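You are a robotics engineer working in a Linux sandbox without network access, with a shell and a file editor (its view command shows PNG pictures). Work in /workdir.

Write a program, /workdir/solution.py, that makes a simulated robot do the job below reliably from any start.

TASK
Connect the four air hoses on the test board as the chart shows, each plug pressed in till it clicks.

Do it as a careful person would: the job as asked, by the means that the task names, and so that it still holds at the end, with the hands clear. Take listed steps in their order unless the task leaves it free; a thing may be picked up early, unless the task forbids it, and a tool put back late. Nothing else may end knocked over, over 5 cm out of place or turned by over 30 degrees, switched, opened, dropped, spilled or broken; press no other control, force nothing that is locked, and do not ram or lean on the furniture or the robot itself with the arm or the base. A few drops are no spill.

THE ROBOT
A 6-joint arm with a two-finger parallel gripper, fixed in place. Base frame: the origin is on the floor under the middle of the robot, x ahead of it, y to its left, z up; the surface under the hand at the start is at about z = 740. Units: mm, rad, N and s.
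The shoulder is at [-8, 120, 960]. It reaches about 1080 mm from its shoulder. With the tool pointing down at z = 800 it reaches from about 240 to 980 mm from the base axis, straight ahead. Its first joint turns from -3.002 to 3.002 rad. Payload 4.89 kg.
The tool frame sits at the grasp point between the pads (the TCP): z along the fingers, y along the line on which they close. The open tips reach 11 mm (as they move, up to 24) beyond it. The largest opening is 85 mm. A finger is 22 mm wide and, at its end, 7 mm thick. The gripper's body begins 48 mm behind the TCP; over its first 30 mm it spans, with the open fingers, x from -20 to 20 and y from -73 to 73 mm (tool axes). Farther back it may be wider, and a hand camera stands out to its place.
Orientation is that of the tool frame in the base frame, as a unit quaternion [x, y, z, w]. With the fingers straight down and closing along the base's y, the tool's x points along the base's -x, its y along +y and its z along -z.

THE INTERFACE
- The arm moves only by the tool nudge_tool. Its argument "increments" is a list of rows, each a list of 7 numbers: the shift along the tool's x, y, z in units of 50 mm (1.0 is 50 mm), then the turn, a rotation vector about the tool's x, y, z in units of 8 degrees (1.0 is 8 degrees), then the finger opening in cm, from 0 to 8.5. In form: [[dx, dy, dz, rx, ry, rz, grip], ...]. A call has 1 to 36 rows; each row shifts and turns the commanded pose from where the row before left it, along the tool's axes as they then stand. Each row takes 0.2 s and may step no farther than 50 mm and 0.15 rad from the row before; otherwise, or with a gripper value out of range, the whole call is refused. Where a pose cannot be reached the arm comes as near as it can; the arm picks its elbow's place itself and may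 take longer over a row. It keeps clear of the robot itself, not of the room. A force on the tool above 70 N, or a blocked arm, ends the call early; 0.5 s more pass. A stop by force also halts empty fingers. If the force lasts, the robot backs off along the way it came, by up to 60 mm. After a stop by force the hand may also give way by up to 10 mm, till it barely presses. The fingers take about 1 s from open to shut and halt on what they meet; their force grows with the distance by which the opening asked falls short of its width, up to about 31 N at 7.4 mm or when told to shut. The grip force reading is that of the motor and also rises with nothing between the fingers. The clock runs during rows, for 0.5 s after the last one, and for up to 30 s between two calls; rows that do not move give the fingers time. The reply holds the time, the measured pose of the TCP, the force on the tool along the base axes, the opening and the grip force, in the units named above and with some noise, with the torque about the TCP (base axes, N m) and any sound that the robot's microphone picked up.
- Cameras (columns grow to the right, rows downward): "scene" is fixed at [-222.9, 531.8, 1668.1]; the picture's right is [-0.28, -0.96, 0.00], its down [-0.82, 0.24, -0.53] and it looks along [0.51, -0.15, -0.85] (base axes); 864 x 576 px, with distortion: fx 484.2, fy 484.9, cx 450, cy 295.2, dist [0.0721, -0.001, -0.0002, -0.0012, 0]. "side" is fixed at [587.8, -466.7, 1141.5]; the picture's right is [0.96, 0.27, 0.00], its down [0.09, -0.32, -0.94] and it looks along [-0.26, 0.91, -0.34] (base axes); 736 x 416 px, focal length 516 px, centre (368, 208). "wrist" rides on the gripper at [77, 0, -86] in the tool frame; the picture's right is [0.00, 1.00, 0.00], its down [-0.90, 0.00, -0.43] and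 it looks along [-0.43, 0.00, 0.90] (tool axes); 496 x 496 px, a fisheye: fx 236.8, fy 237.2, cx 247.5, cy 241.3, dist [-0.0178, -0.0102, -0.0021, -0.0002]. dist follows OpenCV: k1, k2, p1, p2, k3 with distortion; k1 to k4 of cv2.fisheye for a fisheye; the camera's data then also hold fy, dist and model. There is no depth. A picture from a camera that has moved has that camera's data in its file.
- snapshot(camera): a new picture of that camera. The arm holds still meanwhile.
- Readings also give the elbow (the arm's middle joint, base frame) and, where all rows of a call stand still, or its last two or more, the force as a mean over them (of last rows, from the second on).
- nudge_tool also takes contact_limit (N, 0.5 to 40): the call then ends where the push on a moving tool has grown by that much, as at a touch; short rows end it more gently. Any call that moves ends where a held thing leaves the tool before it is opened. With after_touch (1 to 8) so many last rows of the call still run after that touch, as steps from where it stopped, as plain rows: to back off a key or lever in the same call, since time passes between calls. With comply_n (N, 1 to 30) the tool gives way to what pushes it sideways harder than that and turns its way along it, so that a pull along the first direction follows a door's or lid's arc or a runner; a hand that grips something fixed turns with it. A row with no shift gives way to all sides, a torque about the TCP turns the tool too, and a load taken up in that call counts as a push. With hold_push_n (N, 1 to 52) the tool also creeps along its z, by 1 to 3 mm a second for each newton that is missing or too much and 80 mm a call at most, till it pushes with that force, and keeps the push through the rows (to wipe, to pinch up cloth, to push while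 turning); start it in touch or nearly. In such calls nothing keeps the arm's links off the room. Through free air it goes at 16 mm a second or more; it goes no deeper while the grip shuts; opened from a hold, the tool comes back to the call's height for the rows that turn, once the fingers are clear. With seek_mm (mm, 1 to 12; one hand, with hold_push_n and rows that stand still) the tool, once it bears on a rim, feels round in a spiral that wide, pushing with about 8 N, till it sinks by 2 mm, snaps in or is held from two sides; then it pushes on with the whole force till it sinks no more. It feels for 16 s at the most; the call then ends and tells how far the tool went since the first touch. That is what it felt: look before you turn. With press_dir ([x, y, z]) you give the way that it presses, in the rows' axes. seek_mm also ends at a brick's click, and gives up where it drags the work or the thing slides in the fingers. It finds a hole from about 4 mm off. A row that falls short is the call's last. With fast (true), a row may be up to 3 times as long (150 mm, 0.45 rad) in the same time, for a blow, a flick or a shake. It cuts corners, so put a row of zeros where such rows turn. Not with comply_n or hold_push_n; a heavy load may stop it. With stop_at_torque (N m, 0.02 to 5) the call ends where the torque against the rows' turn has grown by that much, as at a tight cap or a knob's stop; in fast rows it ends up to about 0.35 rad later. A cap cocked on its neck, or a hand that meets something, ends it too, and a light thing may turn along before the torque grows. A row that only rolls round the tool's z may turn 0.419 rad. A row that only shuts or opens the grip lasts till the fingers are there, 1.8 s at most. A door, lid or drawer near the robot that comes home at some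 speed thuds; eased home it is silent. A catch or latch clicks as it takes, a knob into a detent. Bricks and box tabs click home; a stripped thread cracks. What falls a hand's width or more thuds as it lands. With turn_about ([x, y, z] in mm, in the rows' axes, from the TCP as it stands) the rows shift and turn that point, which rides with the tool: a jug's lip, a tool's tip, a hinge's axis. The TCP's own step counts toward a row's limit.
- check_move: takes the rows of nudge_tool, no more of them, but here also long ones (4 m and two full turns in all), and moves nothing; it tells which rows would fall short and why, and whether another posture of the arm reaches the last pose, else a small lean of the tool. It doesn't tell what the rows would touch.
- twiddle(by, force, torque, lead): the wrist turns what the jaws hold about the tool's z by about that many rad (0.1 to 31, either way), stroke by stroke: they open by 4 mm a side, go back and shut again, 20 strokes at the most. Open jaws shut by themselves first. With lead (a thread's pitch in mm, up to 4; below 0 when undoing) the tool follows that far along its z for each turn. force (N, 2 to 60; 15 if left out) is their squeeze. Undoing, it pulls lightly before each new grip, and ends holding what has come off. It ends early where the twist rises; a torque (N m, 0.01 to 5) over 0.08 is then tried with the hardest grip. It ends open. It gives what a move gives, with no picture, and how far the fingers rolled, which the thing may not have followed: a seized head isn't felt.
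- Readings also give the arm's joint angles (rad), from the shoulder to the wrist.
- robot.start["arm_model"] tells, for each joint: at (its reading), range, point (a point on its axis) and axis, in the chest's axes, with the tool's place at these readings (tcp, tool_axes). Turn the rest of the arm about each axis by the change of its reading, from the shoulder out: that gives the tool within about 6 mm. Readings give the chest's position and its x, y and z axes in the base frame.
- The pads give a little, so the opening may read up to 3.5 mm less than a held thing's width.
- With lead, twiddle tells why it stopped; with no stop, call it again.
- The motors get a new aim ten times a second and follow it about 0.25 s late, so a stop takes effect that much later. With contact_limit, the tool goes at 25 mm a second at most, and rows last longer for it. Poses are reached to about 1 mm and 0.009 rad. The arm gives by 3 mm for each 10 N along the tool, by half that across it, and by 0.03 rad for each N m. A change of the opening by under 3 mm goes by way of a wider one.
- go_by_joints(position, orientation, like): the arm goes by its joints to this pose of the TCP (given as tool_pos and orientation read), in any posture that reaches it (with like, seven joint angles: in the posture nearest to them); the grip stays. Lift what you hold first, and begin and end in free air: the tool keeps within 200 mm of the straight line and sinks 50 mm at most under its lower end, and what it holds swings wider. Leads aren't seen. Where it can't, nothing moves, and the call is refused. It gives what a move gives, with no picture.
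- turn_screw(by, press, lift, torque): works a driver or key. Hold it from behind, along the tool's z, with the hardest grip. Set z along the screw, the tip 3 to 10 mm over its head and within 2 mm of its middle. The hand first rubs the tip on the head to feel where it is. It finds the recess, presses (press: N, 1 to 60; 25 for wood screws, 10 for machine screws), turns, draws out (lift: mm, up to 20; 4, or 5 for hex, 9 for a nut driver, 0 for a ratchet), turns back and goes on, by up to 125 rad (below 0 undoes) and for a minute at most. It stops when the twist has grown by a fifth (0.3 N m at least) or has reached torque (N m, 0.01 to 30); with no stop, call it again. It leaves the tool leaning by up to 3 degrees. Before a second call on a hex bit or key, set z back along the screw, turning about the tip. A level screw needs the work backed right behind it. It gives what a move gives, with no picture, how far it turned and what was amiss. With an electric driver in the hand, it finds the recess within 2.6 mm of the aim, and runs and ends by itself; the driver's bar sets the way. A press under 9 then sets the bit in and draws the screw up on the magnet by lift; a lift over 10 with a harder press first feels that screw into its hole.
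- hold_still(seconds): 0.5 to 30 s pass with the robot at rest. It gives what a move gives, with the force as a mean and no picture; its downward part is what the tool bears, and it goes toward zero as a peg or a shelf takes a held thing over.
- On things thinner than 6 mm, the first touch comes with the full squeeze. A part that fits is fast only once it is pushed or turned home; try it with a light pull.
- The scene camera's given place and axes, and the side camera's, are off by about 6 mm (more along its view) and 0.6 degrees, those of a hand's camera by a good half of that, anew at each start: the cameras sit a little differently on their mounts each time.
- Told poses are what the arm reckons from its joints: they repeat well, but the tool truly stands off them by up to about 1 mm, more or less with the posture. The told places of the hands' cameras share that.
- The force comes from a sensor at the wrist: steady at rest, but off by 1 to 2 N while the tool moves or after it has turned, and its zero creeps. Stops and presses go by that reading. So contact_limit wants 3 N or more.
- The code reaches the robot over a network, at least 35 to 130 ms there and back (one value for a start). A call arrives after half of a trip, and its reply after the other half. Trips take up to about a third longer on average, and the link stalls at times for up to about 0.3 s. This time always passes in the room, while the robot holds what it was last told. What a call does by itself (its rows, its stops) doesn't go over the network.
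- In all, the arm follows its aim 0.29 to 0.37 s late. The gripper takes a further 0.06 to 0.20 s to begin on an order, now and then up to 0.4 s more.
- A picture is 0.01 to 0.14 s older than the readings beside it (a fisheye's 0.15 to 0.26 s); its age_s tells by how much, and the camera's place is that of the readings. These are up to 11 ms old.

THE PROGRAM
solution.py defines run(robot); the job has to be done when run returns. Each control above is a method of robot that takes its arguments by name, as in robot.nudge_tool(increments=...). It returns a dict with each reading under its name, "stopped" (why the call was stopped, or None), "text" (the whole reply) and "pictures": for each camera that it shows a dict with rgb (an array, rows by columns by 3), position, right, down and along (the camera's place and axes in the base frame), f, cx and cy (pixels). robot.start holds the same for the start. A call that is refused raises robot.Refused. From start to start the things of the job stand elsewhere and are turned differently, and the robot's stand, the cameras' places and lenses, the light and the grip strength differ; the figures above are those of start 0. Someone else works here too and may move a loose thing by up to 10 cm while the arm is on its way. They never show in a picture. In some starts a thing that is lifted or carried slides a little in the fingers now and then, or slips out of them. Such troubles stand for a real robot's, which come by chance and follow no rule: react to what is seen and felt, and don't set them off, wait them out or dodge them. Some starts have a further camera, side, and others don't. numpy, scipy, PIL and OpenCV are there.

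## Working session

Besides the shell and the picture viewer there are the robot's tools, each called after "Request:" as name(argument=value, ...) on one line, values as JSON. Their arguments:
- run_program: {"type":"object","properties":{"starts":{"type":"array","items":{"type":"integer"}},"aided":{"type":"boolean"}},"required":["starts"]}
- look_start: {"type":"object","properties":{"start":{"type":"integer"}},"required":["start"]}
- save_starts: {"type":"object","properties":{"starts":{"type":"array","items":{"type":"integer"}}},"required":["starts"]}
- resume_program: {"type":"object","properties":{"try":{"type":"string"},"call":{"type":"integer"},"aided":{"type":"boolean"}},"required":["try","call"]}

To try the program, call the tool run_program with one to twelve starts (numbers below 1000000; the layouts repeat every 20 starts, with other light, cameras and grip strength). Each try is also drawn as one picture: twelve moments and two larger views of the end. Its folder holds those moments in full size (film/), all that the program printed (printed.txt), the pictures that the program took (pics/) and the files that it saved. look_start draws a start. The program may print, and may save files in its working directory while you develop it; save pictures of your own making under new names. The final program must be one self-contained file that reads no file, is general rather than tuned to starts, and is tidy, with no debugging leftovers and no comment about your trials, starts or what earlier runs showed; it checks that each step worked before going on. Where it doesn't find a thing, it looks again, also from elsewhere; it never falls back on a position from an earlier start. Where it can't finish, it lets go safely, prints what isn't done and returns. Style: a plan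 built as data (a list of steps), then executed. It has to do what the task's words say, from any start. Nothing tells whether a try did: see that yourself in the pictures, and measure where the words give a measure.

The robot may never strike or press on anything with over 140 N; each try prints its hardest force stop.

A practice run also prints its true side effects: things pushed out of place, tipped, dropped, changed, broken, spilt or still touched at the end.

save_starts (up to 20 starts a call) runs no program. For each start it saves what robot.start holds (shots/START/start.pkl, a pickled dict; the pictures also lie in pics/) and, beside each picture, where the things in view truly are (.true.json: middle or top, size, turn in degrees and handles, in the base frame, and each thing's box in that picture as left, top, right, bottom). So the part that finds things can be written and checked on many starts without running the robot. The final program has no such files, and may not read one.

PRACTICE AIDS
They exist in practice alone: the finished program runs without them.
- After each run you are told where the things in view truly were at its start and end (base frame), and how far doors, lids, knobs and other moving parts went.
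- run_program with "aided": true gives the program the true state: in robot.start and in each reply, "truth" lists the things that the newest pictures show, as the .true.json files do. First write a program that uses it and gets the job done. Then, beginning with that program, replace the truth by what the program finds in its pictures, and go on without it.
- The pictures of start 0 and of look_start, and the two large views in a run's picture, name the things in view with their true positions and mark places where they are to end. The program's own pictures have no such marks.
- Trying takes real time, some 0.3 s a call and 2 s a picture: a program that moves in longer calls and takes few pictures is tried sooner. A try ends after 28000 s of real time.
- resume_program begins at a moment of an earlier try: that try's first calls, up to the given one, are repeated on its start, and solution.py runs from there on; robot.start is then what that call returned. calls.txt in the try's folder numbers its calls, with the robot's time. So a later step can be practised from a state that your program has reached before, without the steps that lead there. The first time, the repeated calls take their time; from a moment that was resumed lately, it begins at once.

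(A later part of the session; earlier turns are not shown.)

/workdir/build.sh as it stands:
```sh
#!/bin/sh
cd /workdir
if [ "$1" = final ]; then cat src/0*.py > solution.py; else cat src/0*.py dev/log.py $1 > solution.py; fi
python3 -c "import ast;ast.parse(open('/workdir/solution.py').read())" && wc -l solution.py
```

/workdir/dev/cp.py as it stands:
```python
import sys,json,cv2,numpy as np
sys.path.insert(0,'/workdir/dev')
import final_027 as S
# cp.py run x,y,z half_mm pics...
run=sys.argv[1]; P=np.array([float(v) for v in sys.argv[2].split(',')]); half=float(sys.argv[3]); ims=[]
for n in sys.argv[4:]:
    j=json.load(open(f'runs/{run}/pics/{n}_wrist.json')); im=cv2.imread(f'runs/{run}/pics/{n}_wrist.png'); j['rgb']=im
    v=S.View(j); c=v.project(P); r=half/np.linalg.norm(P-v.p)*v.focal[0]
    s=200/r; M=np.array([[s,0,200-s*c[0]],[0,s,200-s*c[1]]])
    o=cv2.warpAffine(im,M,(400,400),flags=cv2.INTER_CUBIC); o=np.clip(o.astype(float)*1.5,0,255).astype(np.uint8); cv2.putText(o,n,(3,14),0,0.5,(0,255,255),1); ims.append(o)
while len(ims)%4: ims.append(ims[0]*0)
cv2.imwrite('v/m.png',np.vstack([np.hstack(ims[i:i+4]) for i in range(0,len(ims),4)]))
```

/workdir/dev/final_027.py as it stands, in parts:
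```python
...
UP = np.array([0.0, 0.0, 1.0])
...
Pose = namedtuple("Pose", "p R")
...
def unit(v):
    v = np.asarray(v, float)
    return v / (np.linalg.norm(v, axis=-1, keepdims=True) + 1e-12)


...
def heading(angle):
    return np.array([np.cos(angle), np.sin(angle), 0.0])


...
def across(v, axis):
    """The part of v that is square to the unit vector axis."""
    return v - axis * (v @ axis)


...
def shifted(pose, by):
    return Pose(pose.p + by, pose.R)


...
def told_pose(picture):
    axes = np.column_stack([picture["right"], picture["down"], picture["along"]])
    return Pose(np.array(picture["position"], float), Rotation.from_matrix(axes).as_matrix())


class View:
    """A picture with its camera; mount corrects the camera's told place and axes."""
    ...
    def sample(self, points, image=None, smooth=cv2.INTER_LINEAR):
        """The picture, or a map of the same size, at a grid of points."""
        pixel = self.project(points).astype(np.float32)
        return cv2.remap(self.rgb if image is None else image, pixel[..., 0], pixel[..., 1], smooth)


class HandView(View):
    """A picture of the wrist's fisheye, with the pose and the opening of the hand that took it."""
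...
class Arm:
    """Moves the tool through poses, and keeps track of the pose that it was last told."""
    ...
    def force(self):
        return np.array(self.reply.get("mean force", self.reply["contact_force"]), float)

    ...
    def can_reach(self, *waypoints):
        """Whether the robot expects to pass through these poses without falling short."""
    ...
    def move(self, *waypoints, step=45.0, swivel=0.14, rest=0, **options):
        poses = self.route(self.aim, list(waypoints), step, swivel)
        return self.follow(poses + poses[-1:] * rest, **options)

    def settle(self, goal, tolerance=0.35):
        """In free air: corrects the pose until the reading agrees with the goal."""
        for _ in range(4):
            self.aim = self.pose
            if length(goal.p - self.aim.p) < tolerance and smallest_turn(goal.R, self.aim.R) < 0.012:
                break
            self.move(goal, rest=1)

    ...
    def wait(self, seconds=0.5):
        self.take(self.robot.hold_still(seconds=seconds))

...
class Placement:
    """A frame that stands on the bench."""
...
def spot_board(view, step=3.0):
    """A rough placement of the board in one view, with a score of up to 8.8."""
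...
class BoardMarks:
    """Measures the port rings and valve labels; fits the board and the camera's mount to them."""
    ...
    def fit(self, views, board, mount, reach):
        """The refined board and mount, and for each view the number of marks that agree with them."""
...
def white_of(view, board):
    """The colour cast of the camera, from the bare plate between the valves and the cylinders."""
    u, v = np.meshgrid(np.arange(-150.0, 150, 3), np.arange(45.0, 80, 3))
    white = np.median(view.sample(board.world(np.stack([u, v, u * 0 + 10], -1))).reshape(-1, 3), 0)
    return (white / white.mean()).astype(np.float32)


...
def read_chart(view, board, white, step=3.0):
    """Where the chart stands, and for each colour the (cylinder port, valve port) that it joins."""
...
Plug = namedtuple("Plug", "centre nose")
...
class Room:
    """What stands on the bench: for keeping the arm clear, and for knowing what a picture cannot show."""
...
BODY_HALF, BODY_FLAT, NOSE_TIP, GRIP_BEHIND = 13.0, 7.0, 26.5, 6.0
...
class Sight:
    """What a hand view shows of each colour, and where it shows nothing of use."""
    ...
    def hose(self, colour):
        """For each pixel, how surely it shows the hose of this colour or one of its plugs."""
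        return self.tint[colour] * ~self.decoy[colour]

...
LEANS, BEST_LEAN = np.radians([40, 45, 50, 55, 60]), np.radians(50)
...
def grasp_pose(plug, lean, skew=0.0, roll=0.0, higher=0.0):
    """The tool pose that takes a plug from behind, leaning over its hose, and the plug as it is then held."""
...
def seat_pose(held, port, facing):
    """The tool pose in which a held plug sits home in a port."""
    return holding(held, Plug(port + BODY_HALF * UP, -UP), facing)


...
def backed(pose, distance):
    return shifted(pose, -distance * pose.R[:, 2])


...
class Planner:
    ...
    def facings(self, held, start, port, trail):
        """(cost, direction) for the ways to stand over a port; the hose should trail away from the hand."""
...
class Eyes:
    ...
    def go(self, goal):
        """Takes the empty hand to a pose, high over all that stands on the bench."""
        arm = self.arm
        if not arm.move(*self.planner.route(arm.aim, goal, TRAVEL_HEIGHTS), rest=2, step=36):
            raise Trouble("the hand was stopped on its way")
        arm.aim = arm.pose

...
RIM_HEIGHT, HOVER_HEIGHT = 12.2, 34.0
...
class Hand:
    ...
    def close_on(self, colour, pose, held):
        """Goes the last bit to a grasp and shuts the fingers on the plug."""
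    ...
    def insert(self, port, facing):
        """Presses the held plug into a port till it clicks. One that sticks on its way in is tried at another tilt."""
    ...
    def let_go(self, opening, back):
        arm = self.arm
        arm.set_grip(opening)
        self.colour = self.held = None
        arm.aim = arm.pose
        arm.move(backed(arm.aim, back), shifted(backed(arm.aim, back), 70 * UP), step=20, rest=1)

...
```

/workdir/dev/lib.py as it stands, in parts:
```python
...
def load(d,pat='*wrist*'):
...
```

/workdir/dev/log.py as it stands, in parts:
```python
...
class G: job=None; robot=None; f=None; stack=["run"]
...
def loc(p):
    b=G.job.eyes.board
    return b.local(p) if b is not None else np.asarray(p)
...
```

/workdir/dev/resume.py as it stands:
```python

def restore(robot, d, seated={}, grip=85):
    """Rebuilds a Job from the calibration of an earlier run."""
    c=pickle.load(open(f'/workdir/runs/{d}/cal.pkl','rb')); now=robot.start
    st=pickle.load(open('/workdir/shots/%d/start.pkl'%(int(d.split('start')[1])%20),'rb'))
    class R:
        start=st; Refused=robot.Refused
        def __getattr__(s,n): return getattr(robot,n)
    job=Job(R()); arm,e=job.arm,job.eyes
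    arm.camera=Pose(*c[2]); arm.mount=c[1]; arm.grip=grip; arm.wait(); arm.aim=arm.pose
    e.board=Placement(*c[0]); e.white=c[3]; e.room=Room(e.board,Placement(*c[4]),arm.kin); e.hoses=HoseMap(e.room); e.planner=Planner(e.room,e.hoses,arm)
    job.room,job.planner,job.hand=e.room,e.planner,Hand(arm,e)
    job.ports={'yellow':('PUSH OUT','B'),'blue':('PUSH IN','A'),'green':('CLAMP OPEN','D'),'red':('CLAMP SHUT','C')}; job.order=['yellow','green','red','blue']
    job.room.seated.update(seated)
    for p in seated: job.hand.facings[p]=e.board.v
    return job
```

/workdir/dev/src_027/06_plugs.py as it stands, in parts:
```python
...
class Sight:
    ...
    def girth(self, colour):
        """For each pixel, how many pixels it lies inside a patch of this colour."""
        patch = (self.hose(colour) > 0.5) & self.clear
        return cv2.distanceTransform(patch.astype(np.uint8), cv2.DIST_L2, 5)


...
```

```bash
cd /workdir && python3 dev/cp.py 027_start43 617,334,800 60 371 501 539 686 && cp v/m.png v/a.png && python3 dev/cp.py 027_start62 550,401,800 60 259 369 395 666 && cp v/m.png v/b.png && python3 -c "
import cv2,numpy as np
cv2.imwrite('v/m.png',np.vstack([cv2.imread('v/a.png'),cv2.imread('v/b.png')]))"; cat dev/e13.py; ls runs | tail -40 | tr '\n' ' '
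```

```text
def run(robot):
    job=restore(robot,'025_start23',{'B':'yellow','PUSH OUT':'yellow','CLAMP OPEN':'green'},85); b=job.room.board
    job.room.loose['green']=[Plug(b.world([215.6,-10.7,8]),b.R@heading(np.radians(-79)))]
    job.room.loose['blue']=[Plug(b.world([385,40,7]),-b.v),Plug(b.world([435,7,7]),-b.v)]
    job.planner.laid['green']=[('CLAMP OPEN',b.R@heading(np.radians(-34.9)))]
    job.hand.facings['CLAMP OPEN']=b.R@heading(np.radians(-14))
    job.arm.grip=34
    for k in range(2):
        job.start_over('green'); LOG('shortfall',job.planner.shortfall)
        plug=job.eyes.search('green')[0]; LOG('ease',job.planner.ease_of_taking(plug))
021_start21 021_start22 021_start24 021_start25 021_start26 021_start27 021_start28 021_start29 021_start32 021_start34 021_start35 021_start36 022_start22 023_start22 024_start22 025_start20 025_start23 025_start30 025_start31 025_start33 025_start37 025_start38 025_start39 025_start42 025_start45 025_start49 025_start54 026_start23 027_start40 027_start41 027_start43 027_start44 027_start46 027_start47 027_start48 027_start51 027_start52 027_start56 027_start57 027_start62 
```

View /workdir/v/m.png

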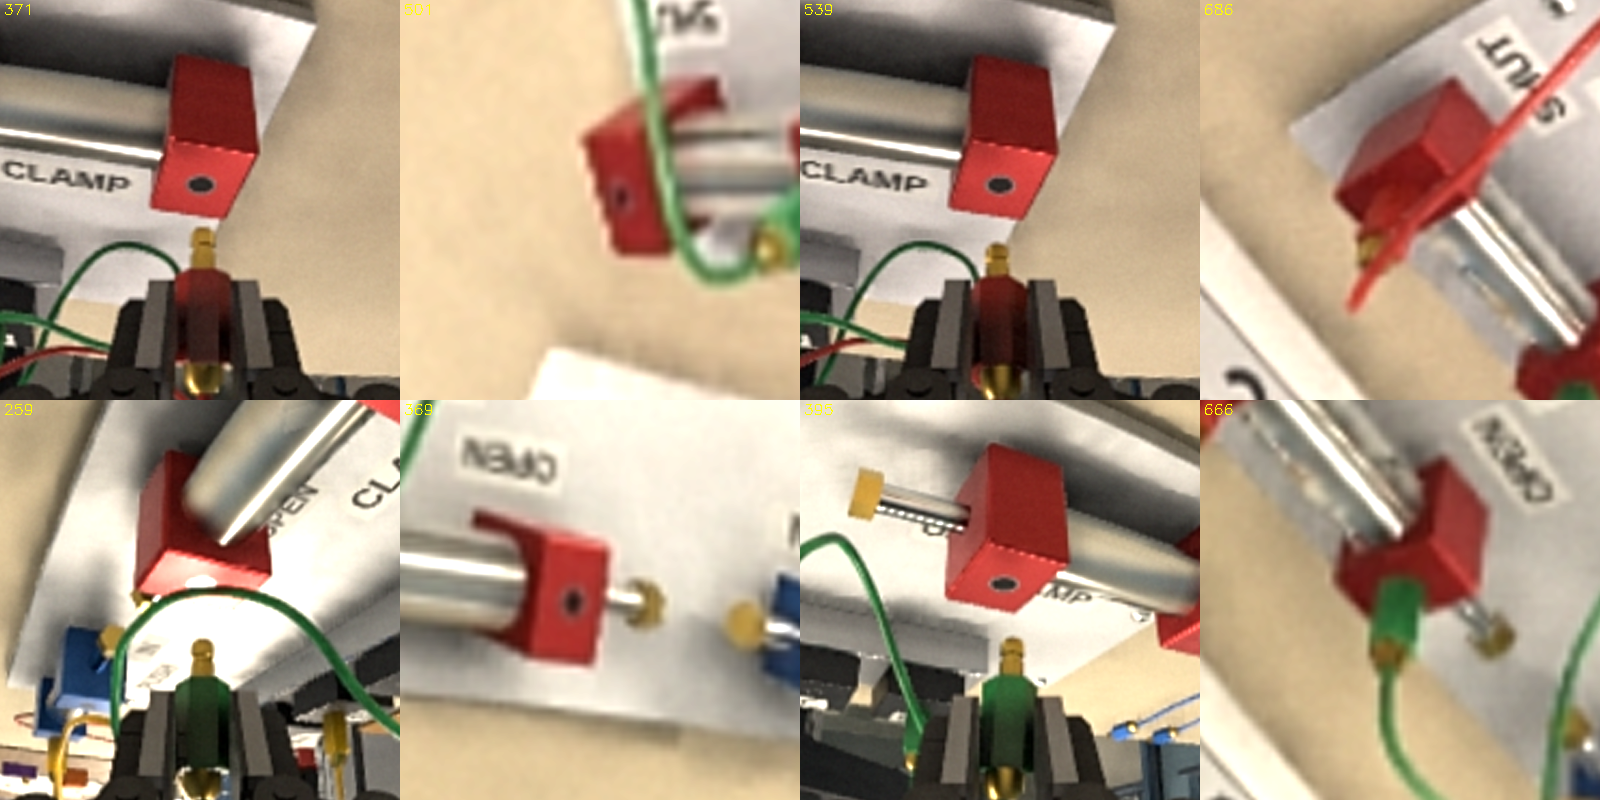

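```bash
cd /workdir && cat > dev/mkcal.py <<'E'
import sys,json,glob,pickle,cv2,numpy as np
sys.path.insert(0,'/workdir/dev')
import final_027 as S
def pic(f):
    j=json.load(open(f[:-4]+'.json')); j['rgb']=cv2.imread(f)[...,::-1]; return j
def cal(run):
    fs=sorted(glob.glob(f'/workdir/runs/{run}/pics/*_wrist.png'))
    s=int(run.split('start')[1]); import os
    st=pickle.load(open('/workdir/shots/%d/start.pkl'%(s if os.path.exists(f'/workdir/shots/{s}') else s%20),'rb'))
    class R: start=st
    arm=S.Arm(R); views=[S.View(pic(f)) for f in fs[1:9]]; marks=S.BoardMarks()
    _,board=S.spot_board(views[0]); board,mount,_=marks.fit(views[:1],board,np.zeros(6),12)
    for k in range(2,9): board,mount,_=marks.fit(views[:k],board,mount,7)
    board,mount,ag=marks.fit(views,board,mount,2.5); white=S.white_of(views[0],board)
    chart,ports=S.read_chart(max(views,key=lambda v:v.R[:,2]@board.v),board,white)
    pickle.dump((board.values,mount,tuple(arm.camera),white,chart.values),open(f'/workdir/runs/{run}/cal.pkl','wb')); print(run,board.values,ag)
if __name__=='__main__':
    from multiprocessing import Pool
    Pool(4).map(cal,sys.argv[1:])
E
python3 dev/mkcal.py $(cd runs; ls -d 027_*)
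python3 - <<'E'
p='/workdir/dev/resume.py'
s=open(p).read()
s=s.replace("""    st=pickle.load(open('/workdir/shots/%d/start.pkl'%(int(d.split('start')[1])%20),'rb'))""","""    import os; n=int(d.split('start')[1]); st=pickle.load(open('/workdir/shots/%d/start.pkl'%(n if os.path.exists(f'/workdir/shots/{n}') else n%20),'rb'))""")
s+='''

def hovering(job,colour,port):
    """Takes up the held plug from the hand's pose over a port."""
    arm,h=job.arm,job.hand; p=job.room.board.port(port)+(BODY_HALF+HOVER_HEIGHT)*UP
    h.colour,h.held=colour,Plug((p-arm.aim.p)@arm.aim.R,-UP@arm.aim.R)
    return unit(across(arm.aim.R[:,2],UP))
'''
open(p,'w').write(s)
E
cat > dev/e14.py <<'E'
def run(robot):
    job=restore(robot,'027_start51',{'B':'yellow','PUSH OUT':'yellow','CLAMP OPEN':'green','D':'green','C':'red','CLAMP SHUT':'red','A':'blue','PUSH IN':'blue'},85); b=job.room.board
    arm,h=job.arm,job.hand
    G.robot.snapshot(camera='wrist')
    for t in G.robot.truth: print(t['name'],loc(t['centre']),t.get('tilt'))
    for port in ('C','CLAMP SHUT'):
        place=b.port(port); held=grasp_pose(Plug(place,heading(0)),BEST_LEAN)[1]
        for _,facing in job.planner.facings(held,arm.aim,port,-b.v if port=='C' else b.u)[:6]:
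            pose=seat_pose(held,place+1.5*UP,facing)
            if arm.can_reach(shifted(pose,150*UP),pose):
                arm.grip=30.0; job.eyes.go(backed(pose,40)); arm.settle(backed(pose,30)); h.close_on('red',pose,held); arm.wait(); out=[]
                for k in range(14):
                    arm.move(shifted(arm.aim,1.0*UP),rest=3); out.append('%.1f:%.0f%s'%(arm.pose.p[2]-pose.p[2],arm.force[2],arm.reply.get('heard') or ''))
                print(port,' '.join(out)); h.let_go(28,35); break
E
./build.sh "dev/resume.py dev/e14.py"
```

```text
027_start44 [360.29264049 459.99937352 740.2602506   -0.78543584] [10, 9, 8, 11, 4, 11, 9, 6]
027_start46 [466.17914543 354.4500917  740.51692629  -0.78456114] [8, 9, 8, 10, 4, 11, 9, 7]
027_start52 [397.25962338 353.83870571 740.51533728  -0.78676461] [10, 9, 5, 11, 4, 11, 9, 6]
027_start40 [324.75238332 354.77417734 740.30875544  -0.78640753] [11, 9, 10, 11, 4, 11, 9, 7]
027_start48 [466.7833274  354.54871545 740.59606035  -0.78615785] [8, 9, 9, 10, 4, 11, 9, 9]
027_start56 [253.83541858 352.39502436 740.23386628  -0.7862285 ] [10, 9, 8, 11, 4, 11, 9, 6]
027_start43 [397.13293314 353.68935568 740.29221218  -0.7856421 ] [10, 9, 11, 11, 4, 11, 9, 8]
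027_start47 [394.95017986 494.91928655 740.23050236  -0.78549055] [11, 9, 8, 11, 4, 11, 9, 8]
027_start57 [431.42499648 388.08525377 740.29385801  -0.78466396] [12, 9, 10, 11, 4, 12, 9, 9]
027_start41 [326.05988817 283.11031828 740.14997593  -0.78600653] [11, 9, 8, 11, 4, 11, 9, 6]
027_start51 [502.11720442 388.89491955 740.88735668  -0.78654999] [11, 9, 9, 11, 4, 11, 9, 7]
027_start62 [396.76071131 354.31474001 740.94494621  -0.78474696] [11, 9, 10, 11, 4, 11, 9, 7]
1909 solution.py
```

Request:
resume_program(try="027_start51", call=690, aided=true)

```text
start 51: the program ran to its end; ended at 1551 s after 51 calls; force stops 0; side effects: none; picture: runs/029_start51/film.png
truly, at the start (base frame, mm): blue air hose middle [853.0, 134.0, 743.0]; blue plug middle [746.0, 72.0, 747.0], turned -46.0 degrees; blue plug middle [788.0, 29.0, 747.0], turned -46.0 degrees; yellow air hose middle [360.0, 582.0, 744.0]; yellow plug middle [248.0, 542.0, 747.0], turned -64.0 degrees; yellow plug middle [274.0, 488.0, 747.0], turned -64.0 degrees; red air hose middle [261.0, 605.0, 743.0]; red plug middle [139.0, 617.0, 747.0], turned -82.0 degrees; red plug middle [147.0, 558.0, 747.0], turned -82.0 degrees; green air hose middle [789.0, 265.0, 743.0]; green plug middle [671.0, 228.0, 747.0], turned -58.0 degrees; green plug middle [702.0, 177.0, 747.0], turned -58.0 degrees
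truly, at the end (base frame, mm): blue air hose middle [461.0, 551.0, 822.0]; blue plug middle [438.0, 452.0, 804.0], turned -110.0 degrees; blue plug middle [549.0, 542.0, 803.0], turned 59.0 degrees; yellow air hose middle [534.0, 517.0, 821.0]; yellow plug middle [482.0, 610.0, 803.0], turned 152.0 degrees; yellow plug middle [481.0, 410.0, 804.0], turned 0.0 degrees; red air hose middle [622.0, 399.0, 810.0]; red plug middle [527.0, 377.0, 804.0], turned -62.0 degrees; red plug middle [717.0, 364.0, 799.0], turned 168.0 degrees; green air hose middle [574.0, 386.0, 819.0]; green plug middle [566.0, 325.0, 803.0], turned -116.0 degrees; green plug middle [655.0, 436.0, 804.0], turned 170.0 degrees; hose chart middle [738.0, 701.0, 873.0], turned -47.0 degrees
blue air hose [-143.8   85.4   81.1] None
blue plug [-90.   -0.8  63.1] 1
blue plug [-75.3 141.3  62.1] 0
yellow air hose [-68.2 113.1  80.1] None
yellow plug [-170.7  141.9   62.1] 0
yellow plug [-29.9  -0.   63.1] 1
red air hose [ 82.4 108.3  78.1] None
red plug [28.8  0.7 64.1] 3
red plug [169.4 141.6  62.1] 2
green air hose [51.4 48.8 84.1] None
green plug [90.4  0.1 62.1] 0
green plug [ 74.6 141.5  63.1] 0
hose chart [-54.3 387.4 132.1] 0
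C 0.0:-0 0.4:-0 1.5:-1 2.6:-4 4.2:-3 4.5:-3 6.4:-0pop 7.8:-1 8.8:-0 9.8:-1 10.6:-1 11.7:-1 12.3:-1 13.7:-1
CLAMP SHUT -0.5:-0 -0.3:-6 1.2:-9 1.5:-10 6.2:-3 6.2:1 6.2:0 6.3:-3 8.5:-1pop 9.5:-1 10.4:-0 11.4:-0 12.5:-0 13.4:0
```

```bash
cd /workdir && cat > dev/hov.py <<'E'
import sys,json,glob,pickle,cv2,numpy as np,os
sys.path.insert(0,'/workdir/dev')
import final_027 as S
from mkcal import pic
COL={'A':'blue','PUSH IN':'blue','B':'yellow','PUSH OUT':'yellow','C':'red','CLAMP SHUT':'red','D':'green','CLAMP OPEN':'green'}
def hovers(run):
    c=pickle.load(open(f'/workdir/runs/{run}/cal.pkl','rb')); board=S.Placement(*c[0]); cam=S.Pose(*c[2]); out=[]; seated={}
    for f in sorted(glob.glob(f'/workdir/runs/{run}/pics/*_wrist.png'))[9:]:
        j=json.load(open(f[:-4]+'.json')); t=S.told_pose(j); R=t.R@cam.R.T; p=t.p-R@cam.p
        tip=p+R[:,2]*22
        for port in S.PORTS:
            d=tip-board.port(port)
            if np.hypot(*d[:2])<14 and 30<d[2]<55 and -0.9<R[2,2]<-0.55:
                room=S.Room(board,S.Placement(*c[4]),None); seated.pop(port,None); room.seated=dict(seated)
                v=S.HandView(pic(f),p,15.0,cam,c[1]); out.append((run,f.split('/')[-1][:3],port,pic(f),p,c,dict(seated))); seated[port]=COL[port]
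    return out
def sight(h):
    run,n,port,pc,p,c,seated=h
    board=S.Placement(*c[0]); room=S.Room(board,S.Placement(*c[4]),None); room.seated=seated
    return S.Sight(S.HandView(pc,p,15.0,S.Pose(*c[2]),c[1]),c[3],room),room
if __name__=='__main__':
    from multiprocessing import Pool
    runs=[d.split('/')[-1] for p in ('021','025','027') for d in sorted(glob.glob(f'/workdir/runs/{p}_*'))]
    H=sum(Pool(4).map(hovers,runs),[]); print(len(H)); pickle.dump(H,open('/workdir/dev/hovers.pkl','wb'))
E
python3 dev/hov.py
cat > dev/hov2.py <<'E'
from hov import *
def one(h):
    s,room=sight(h); port=room.board.port(h[2]); x,y=np.meshgrid(np.arange(-30,30.1,0.5),np.arange(30,-30.1,-0.5)); pts=port+np.stack([x,y,0*x+2.5],-1)@room.board.R.T
    r=np.hypot(x,y); cov={c:s.view.sample(pts,s.hose(c))>0.5 for c in S.COLOURS}; raw={c:s.view.sample(pts,s.tint[c])>0.5 for c in S.COLOURS}
    im=s.view.sample(pts)[...,::-1].copy(); im=cv2.resize(im,(200,200)); cv2.circle(im,(100,100),int(14*200/60),(255,255,255),1)
    f={c:np.mean(m[r<=14]) for c,m in cov.items()}; g={c:np.mean(m[r<=14]) for c,m in raw.items()}
    cv2.putText(im,'%s %s %s'%(h[0][1:3]+'/'+h[0][9:],h[1],h[2][-4:]),(2,12),0,0.45,(0,255,255),1)
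    cv2.putText(im,' '.join('%s%.2f'%(c[0],v) for c,v in f.items() if v>0.005),(2,180),0,0.45,(0,255,255),1)
    cv2.putText(im,' '.join('%s%.2f'%(c[0],v) for c,v in g.items() if v>0.005),(2,195),0,0.45,(255,255,0),1)
    own='blue' if h[2].startswith('PUSH') else 'red' if h[2].startswith('CLAMP') else None
    return max(v for c,v in g.items() if c!=own),max(f.values()),im
from multiprocessing import Pool
H=pickle.load(open('/workdir/dev/hovers.pkl','rb')); R=Pool(4).map(one,H)
print(np.histogram([r[1] for r in R],[0,0.005,0.02,0.05,0.12,1])[0],np.histogram([r[0] for r in R],[0,0.005,0.02,0.05,0.12,1])[0])
ims=[r[2] for r in sorted(R,key=lambda r:-max(r[:2]))[:40]]
cv2.imwrite('/workdir/v/m.png',np.vstack([np.hstack(ims[i:i+8]) for i in range(0,40,8)]))
E
cd dev && python3 hov2.py
```

```text
307
[247   9   6  14  31] [245   8   5   8  41]
```

View /workdir/v/m.png

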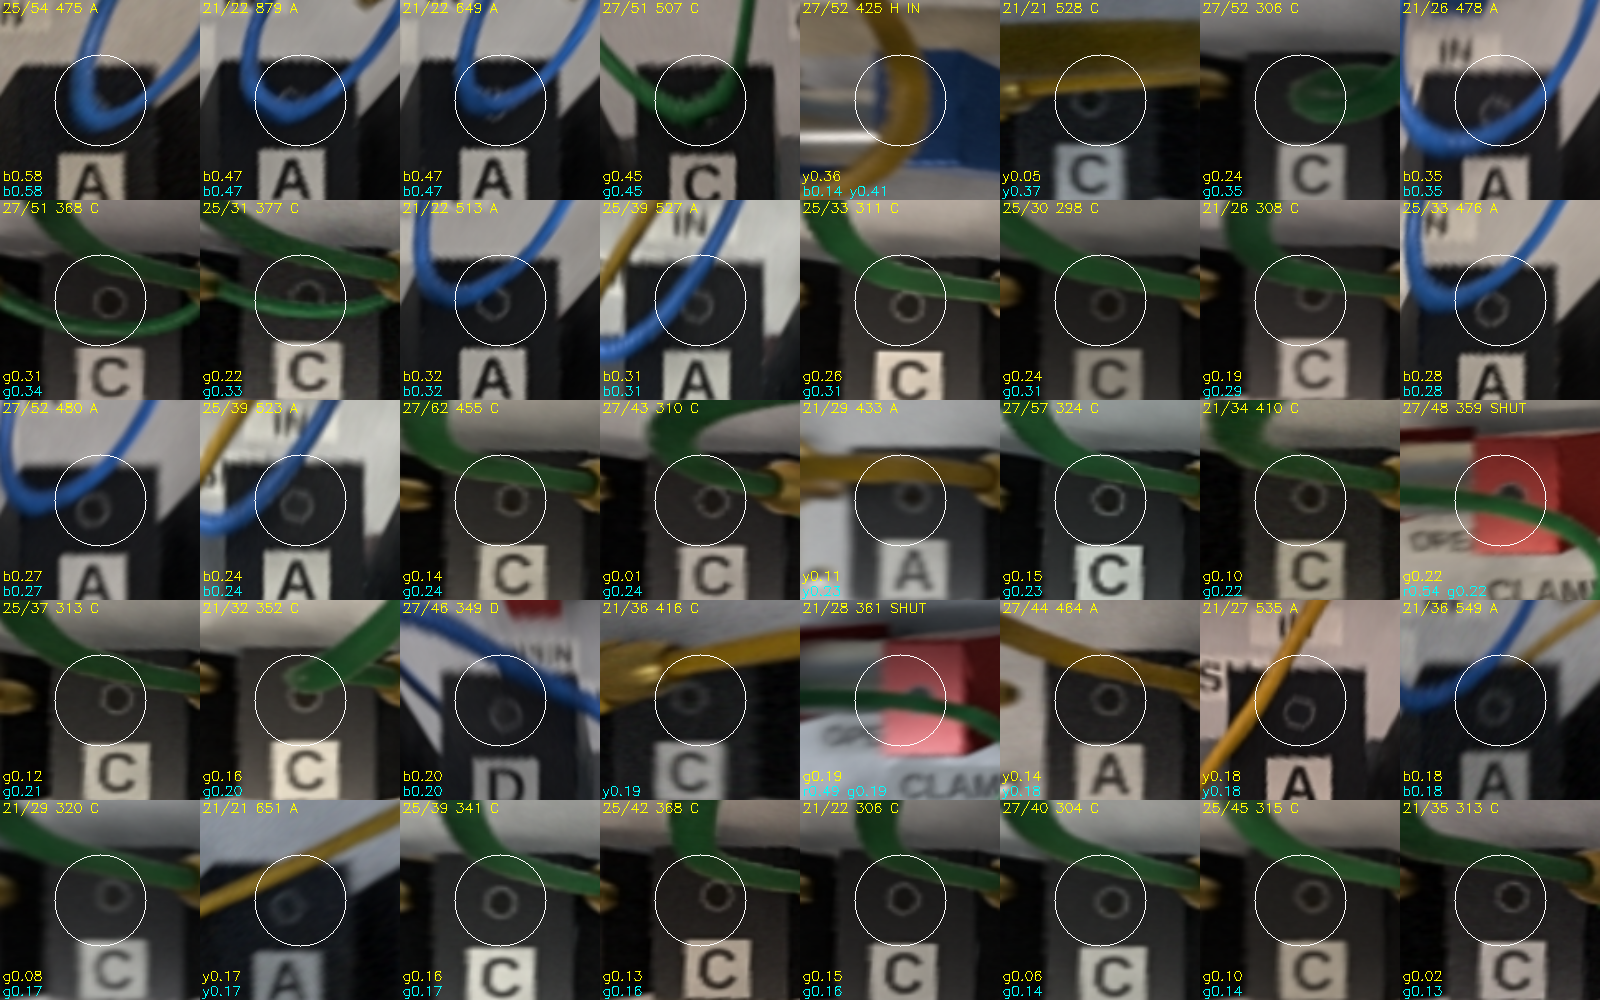

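```bash
cd /workdir && cat > dev/hov3.py <<'E'
from hov import *
from scipy import ndimage
def lying(s,colour,pts,port):
    g=s.girth(colour); px=np.linalg.norm(port-s.view.p)/s.view.focal[0]
    rad=ndimage.maximum_filter(g,13)*px*(g>0)
    return s.view.sample(pts,rad.astype(np.float32),cv2.INTER_NEAREST)
def one(h):
    s,room=sight(h); port=room.board.port(h[2]); x,y=np.meshgrid(np.arange(-30,30.1,0.5),np.arange(30,-30.1,-0.5)); pts=port+np.stack([x,y,0*x+2],-1)@room.board.R.T
    r=np.hypot(x,y); rad={c:lying(s,c,pts,port) for c in S.COLOURS}
    im=s.view.sample(pts)[...,::-1].copy()
    thin={c:(m>1.2)&(m<2.75) for c,m in rad.items()}
    for m in thin.values(): im[m&((x*2+y*2)%2==0)]=255
    im=cv2.resize(im,(200,200)); cv2.circle(im,(100,100),int(15*200/60),(255,255,255),1)
    f={c:np.sum(m[r<=15])/4 for c,m in thin.items()}
    cv2.putText(im,'%s %s %s'%(h[0][1:3]+'/'+h[0][9:],h[1],h[2][-4:]),(2,12),0,0.45,(0,255,255),1)
    cv2.putText(im,' '.join('%s%.0f'%(c[0],v) for c,v in f.items() if v>0),(2,180),0,0.45,(0,255,255),1)
    cv2.putText(im,' '.join('%s%.1f'%(c[0],np.median(m[(m>0)&(r<=15)])) for c,m in rad.items() if np.any(m[r<=15]>0)),(2,195),0,0.45,(255,255,0),1)
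    return max(f.values())+500*(h[0]=='027_start62' and h[1]=='259'),im
from multiprocessing import Pool
H=pickle.load(open('/workdir/dev/hovers.pkl','rb')); R=Pool(4).map(one,H)
print([(h[1],h[2]) for h in H if h[0]=='027_start62'])
print(np.histogram([r[0] for r in R],[0,1,10,20,40,80,1000])[0])
ims=[r[1] for r in sorted(R,key=lambda r:-r[0])[:40]]
cv2.imwrite('/workdir/v/m.png',np.vstack([np.hstack(ims[i:i+8]) for i in range(0,40,8)]))
E
cd dev && python3 hov3.py
```

```text
[('065', 'B'), ('128', 'PUSH OUT'), ('189', 'D'), ('259', 'CLAMP OPEN'), ('395', 'CLAMP OPEN'), ('455', 'C'), ('510', 'CLAMP SHUT'), ('564', 'PUSH IN'), ('633', 'A')]
[276  16   6   3   1   5]
```

View /workdir/v/m.png

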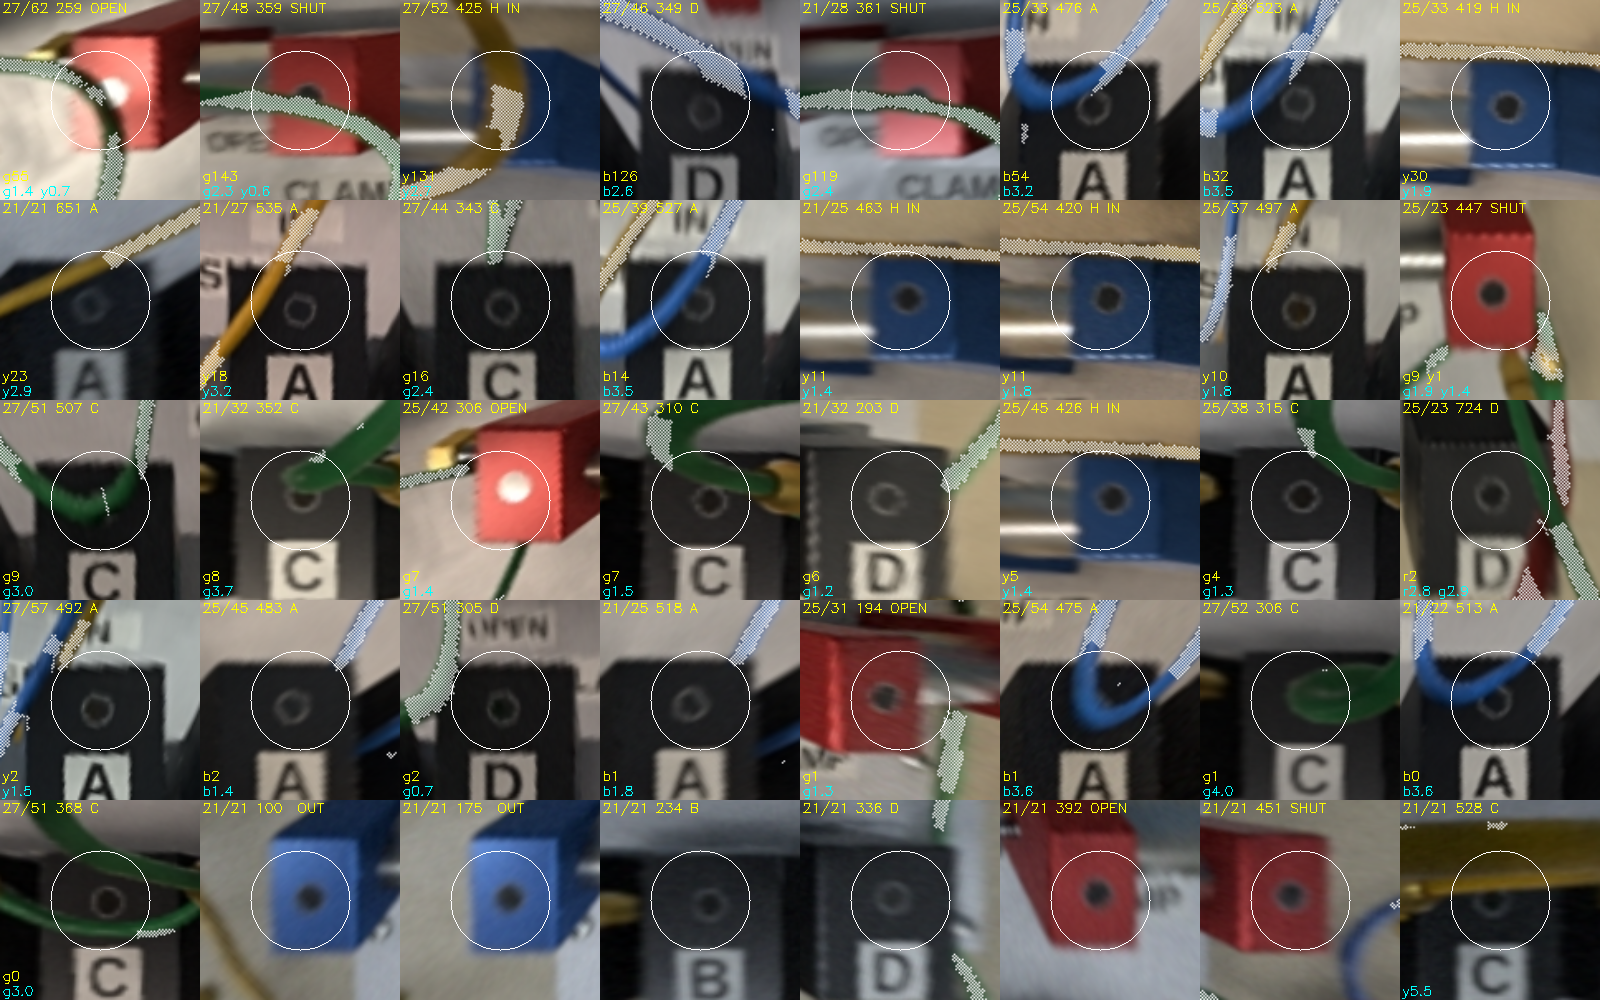

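```bash
cd /workdir && python3 - <<'E'
import glob,re,numpy as np
Z=[]
for f in sorted(glob.glob('runs/02[15]_*/log.txt')):
    for l in open(f):
        if 'press ->' in l:
            t=[(float(a),float(b)) for a,b,c in re.findall(r'(-?[\d.]+):(-?\d+)/(\d+)',l)]
            if len(t)>2 and t[0][0]>14 and t[-1][0]>10.2 and t[-1][1]>6: Z.append(t[-1][0])
print(len(Z),np.round(np.sort(Z),1))
E
cat > dev/hov4.py <<'E'
from hov import *
def one(h):
    s,room=sight(h); port=room.board.port(h[2]); x,y=np.meshgrid(np.arange(-14.,15),np.arange(-14.,15)); pts=port+np.stack([x,y,0*x+2],-1); r=np.hypot(x,y)<=14
    f={c:np.mean(s.view.sample(pts,s.hose(c))[r]>0.5) for c in S.COLOURS}; g={c:np.mean(s.view.sample(pts,s.hose(c))[r]>0.25) for c in S.COLOURS}
    c=COL[h[2]]; return (round(float(f[c]),3),round(float(g[c]),3),h[0],h[1],h[2]),max(v for k,v in f.items() if k!=c)
from multiprocessing import Pool
H=pickle.load(open('/workdir/dev/hovers.pkl','rb')); R=Pool(4).map(one,H)
for r in sorted([r[0] for r in R],reverse=True)[:22]: print(r)
print(np.histogram([r[1] for r in R],[0,.01,.03,.05,.07,.1,1])[0])
E
cd dev; python3 hov4.py; grep -n "hover\|mouth" ../runs/025_start31/log.txt | head; grep -n "held:" ../runs/025_start31/log.txt | cut -c1-100;  grep -n "held:" ../runs/021_start22/log.txt | cut -c1-60
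```

```text
54 [10.5 10.5 10.7 10.9 11.  11.  11.  11.2 11.2 11.3 11.4 11.6 11.8 11.8
 11.9 11.9 12.  12.1 12.2 12.2 12.2 12.4 12.4 12.4 12.5 12.5 12.6 12.6
 12.6 12.7 12.7 12.7 12.7 12.7 12.8 12.9 12.9 13.  13.1 13.1 13.2 13.2
 13.4 13.5 13.5 13.5 14.  14.1 14.1 14.3 15.2 15.4 15.5 16.1]
(0.582, 0.685, '025_start54', '475', 'A')
(0.47, 0.515, '021_start22', '879', 'A')
(0.467, 0.53, '021_start22', '649', 'A')
(0.367, 0.408, '021_start26', '478', 'A')
(0.323, 0.359, '021_start22', '513', 'A')
(0.315, 0.347, '025_start39', '527', 'A')
(0.289, 0.316, '025_start33', '476', 'A')
(0.277, 0.315, '027_start52', '480', 'A')
(0.243, 0.259, '025_start39', '523', 'A')
(0.175, 0.202, '021_start36', '549', 'A')
(0.093, 0.113, '027_start62', '633', 'A')
(0.085, 0.117, '027_start62', '259', 'CLAMP OPEN')
(0.067, 0.075, '025_start23', '724', 'D')
(0.041, 0.075, '025_start37', '065', 'PUSH OUT')
(0.016, 0.024, '027_start57', '066', 'PUSH OUT')
(0.016, 0.024, '027_start51', '305', 'D')
(0.005, 0.011, '027_start56', '137', 'PUSH OUT')
(0.002, 0.007, '021_start32', '203', 'D')
(0.002, 0.005, '025_start42', '306', 'CLAMP OPEN')
(0.002, 0.003, '025_start45', '483', 'A')
(0.0, 0.029, '021_start21', '651', 'A')
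(0.0, 0.011, '021_start36', '136', 'PUSH OUT')
[269   3   4   3   6  22]
13:[51 t148]     held: axial -0.7 side 0.4 skew -1.2 expect [-30.5   0.2  97.4] 
30:[105 t254]     held: axial 1.1 side -0.1 skew -2.4 expect [-170.   142.4   96.2] 
47:[161 t364]     held: axial 0.2 side 0.1 skew -0.5 expect [ 74.7 141.9  97.4] 
66:[219 t510]     held: axial -0.7 side 0.1 skew 0.2 expect [ 75.1 142.4  98.9] 
82:[273 t621]     held: axial -0.4 side 0.2 skew -0.2 expect [90.3 -0.1 97.3] 
98:[331 t757]     held: axial -1.5 side 0.5 skew -0.2 expect [30.4 -0.6 98. ] 
128:[495 t1032]     held: axial -1.4 side 0.5 skew 0.3 expect [171.2 141.3  99. ] 
144:[552 t1191]     held: axial -0.1 side 0.1 skew -0.3 expect [-74.7 143.4  96.8] 
164:[637 t1348]     held: axial -0.2 side 0.3 skew -0.4 expect [-89.6   1.1  97.1] 
13:[50 t109]     held: axial 1.2 side 0.7 skew 2.8 expect [-
30:[101 t209]     held: axial 0.9 side 0.0 skew -1.7 expect 
47:[157 t314]     held: axial -0.4 side 0.2 skew -0.7 expect
64:[208 t417]     held: axial -0.1 side 0.6 skew -0.1 expect
81:[266 t551]     held: axial -0.4 side 1.0 skew 0.7 expect 
110:[351 t737]     held: axial 0.1 side 0.4 skew 0.4 expect 
126:[410 t899]     held: axial 0.1 side 0.5 skew -0.1 expect
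143:[464 t1008]     held: axial -0.2 side 0.5 skew -0.3 expe
172:[597 t1249]     held: axial 0.2 side 0.4 skew -0.3 expec
209:[822 t1620]     held: axial 0.0 side 0.5 skew 0.6 expect
```

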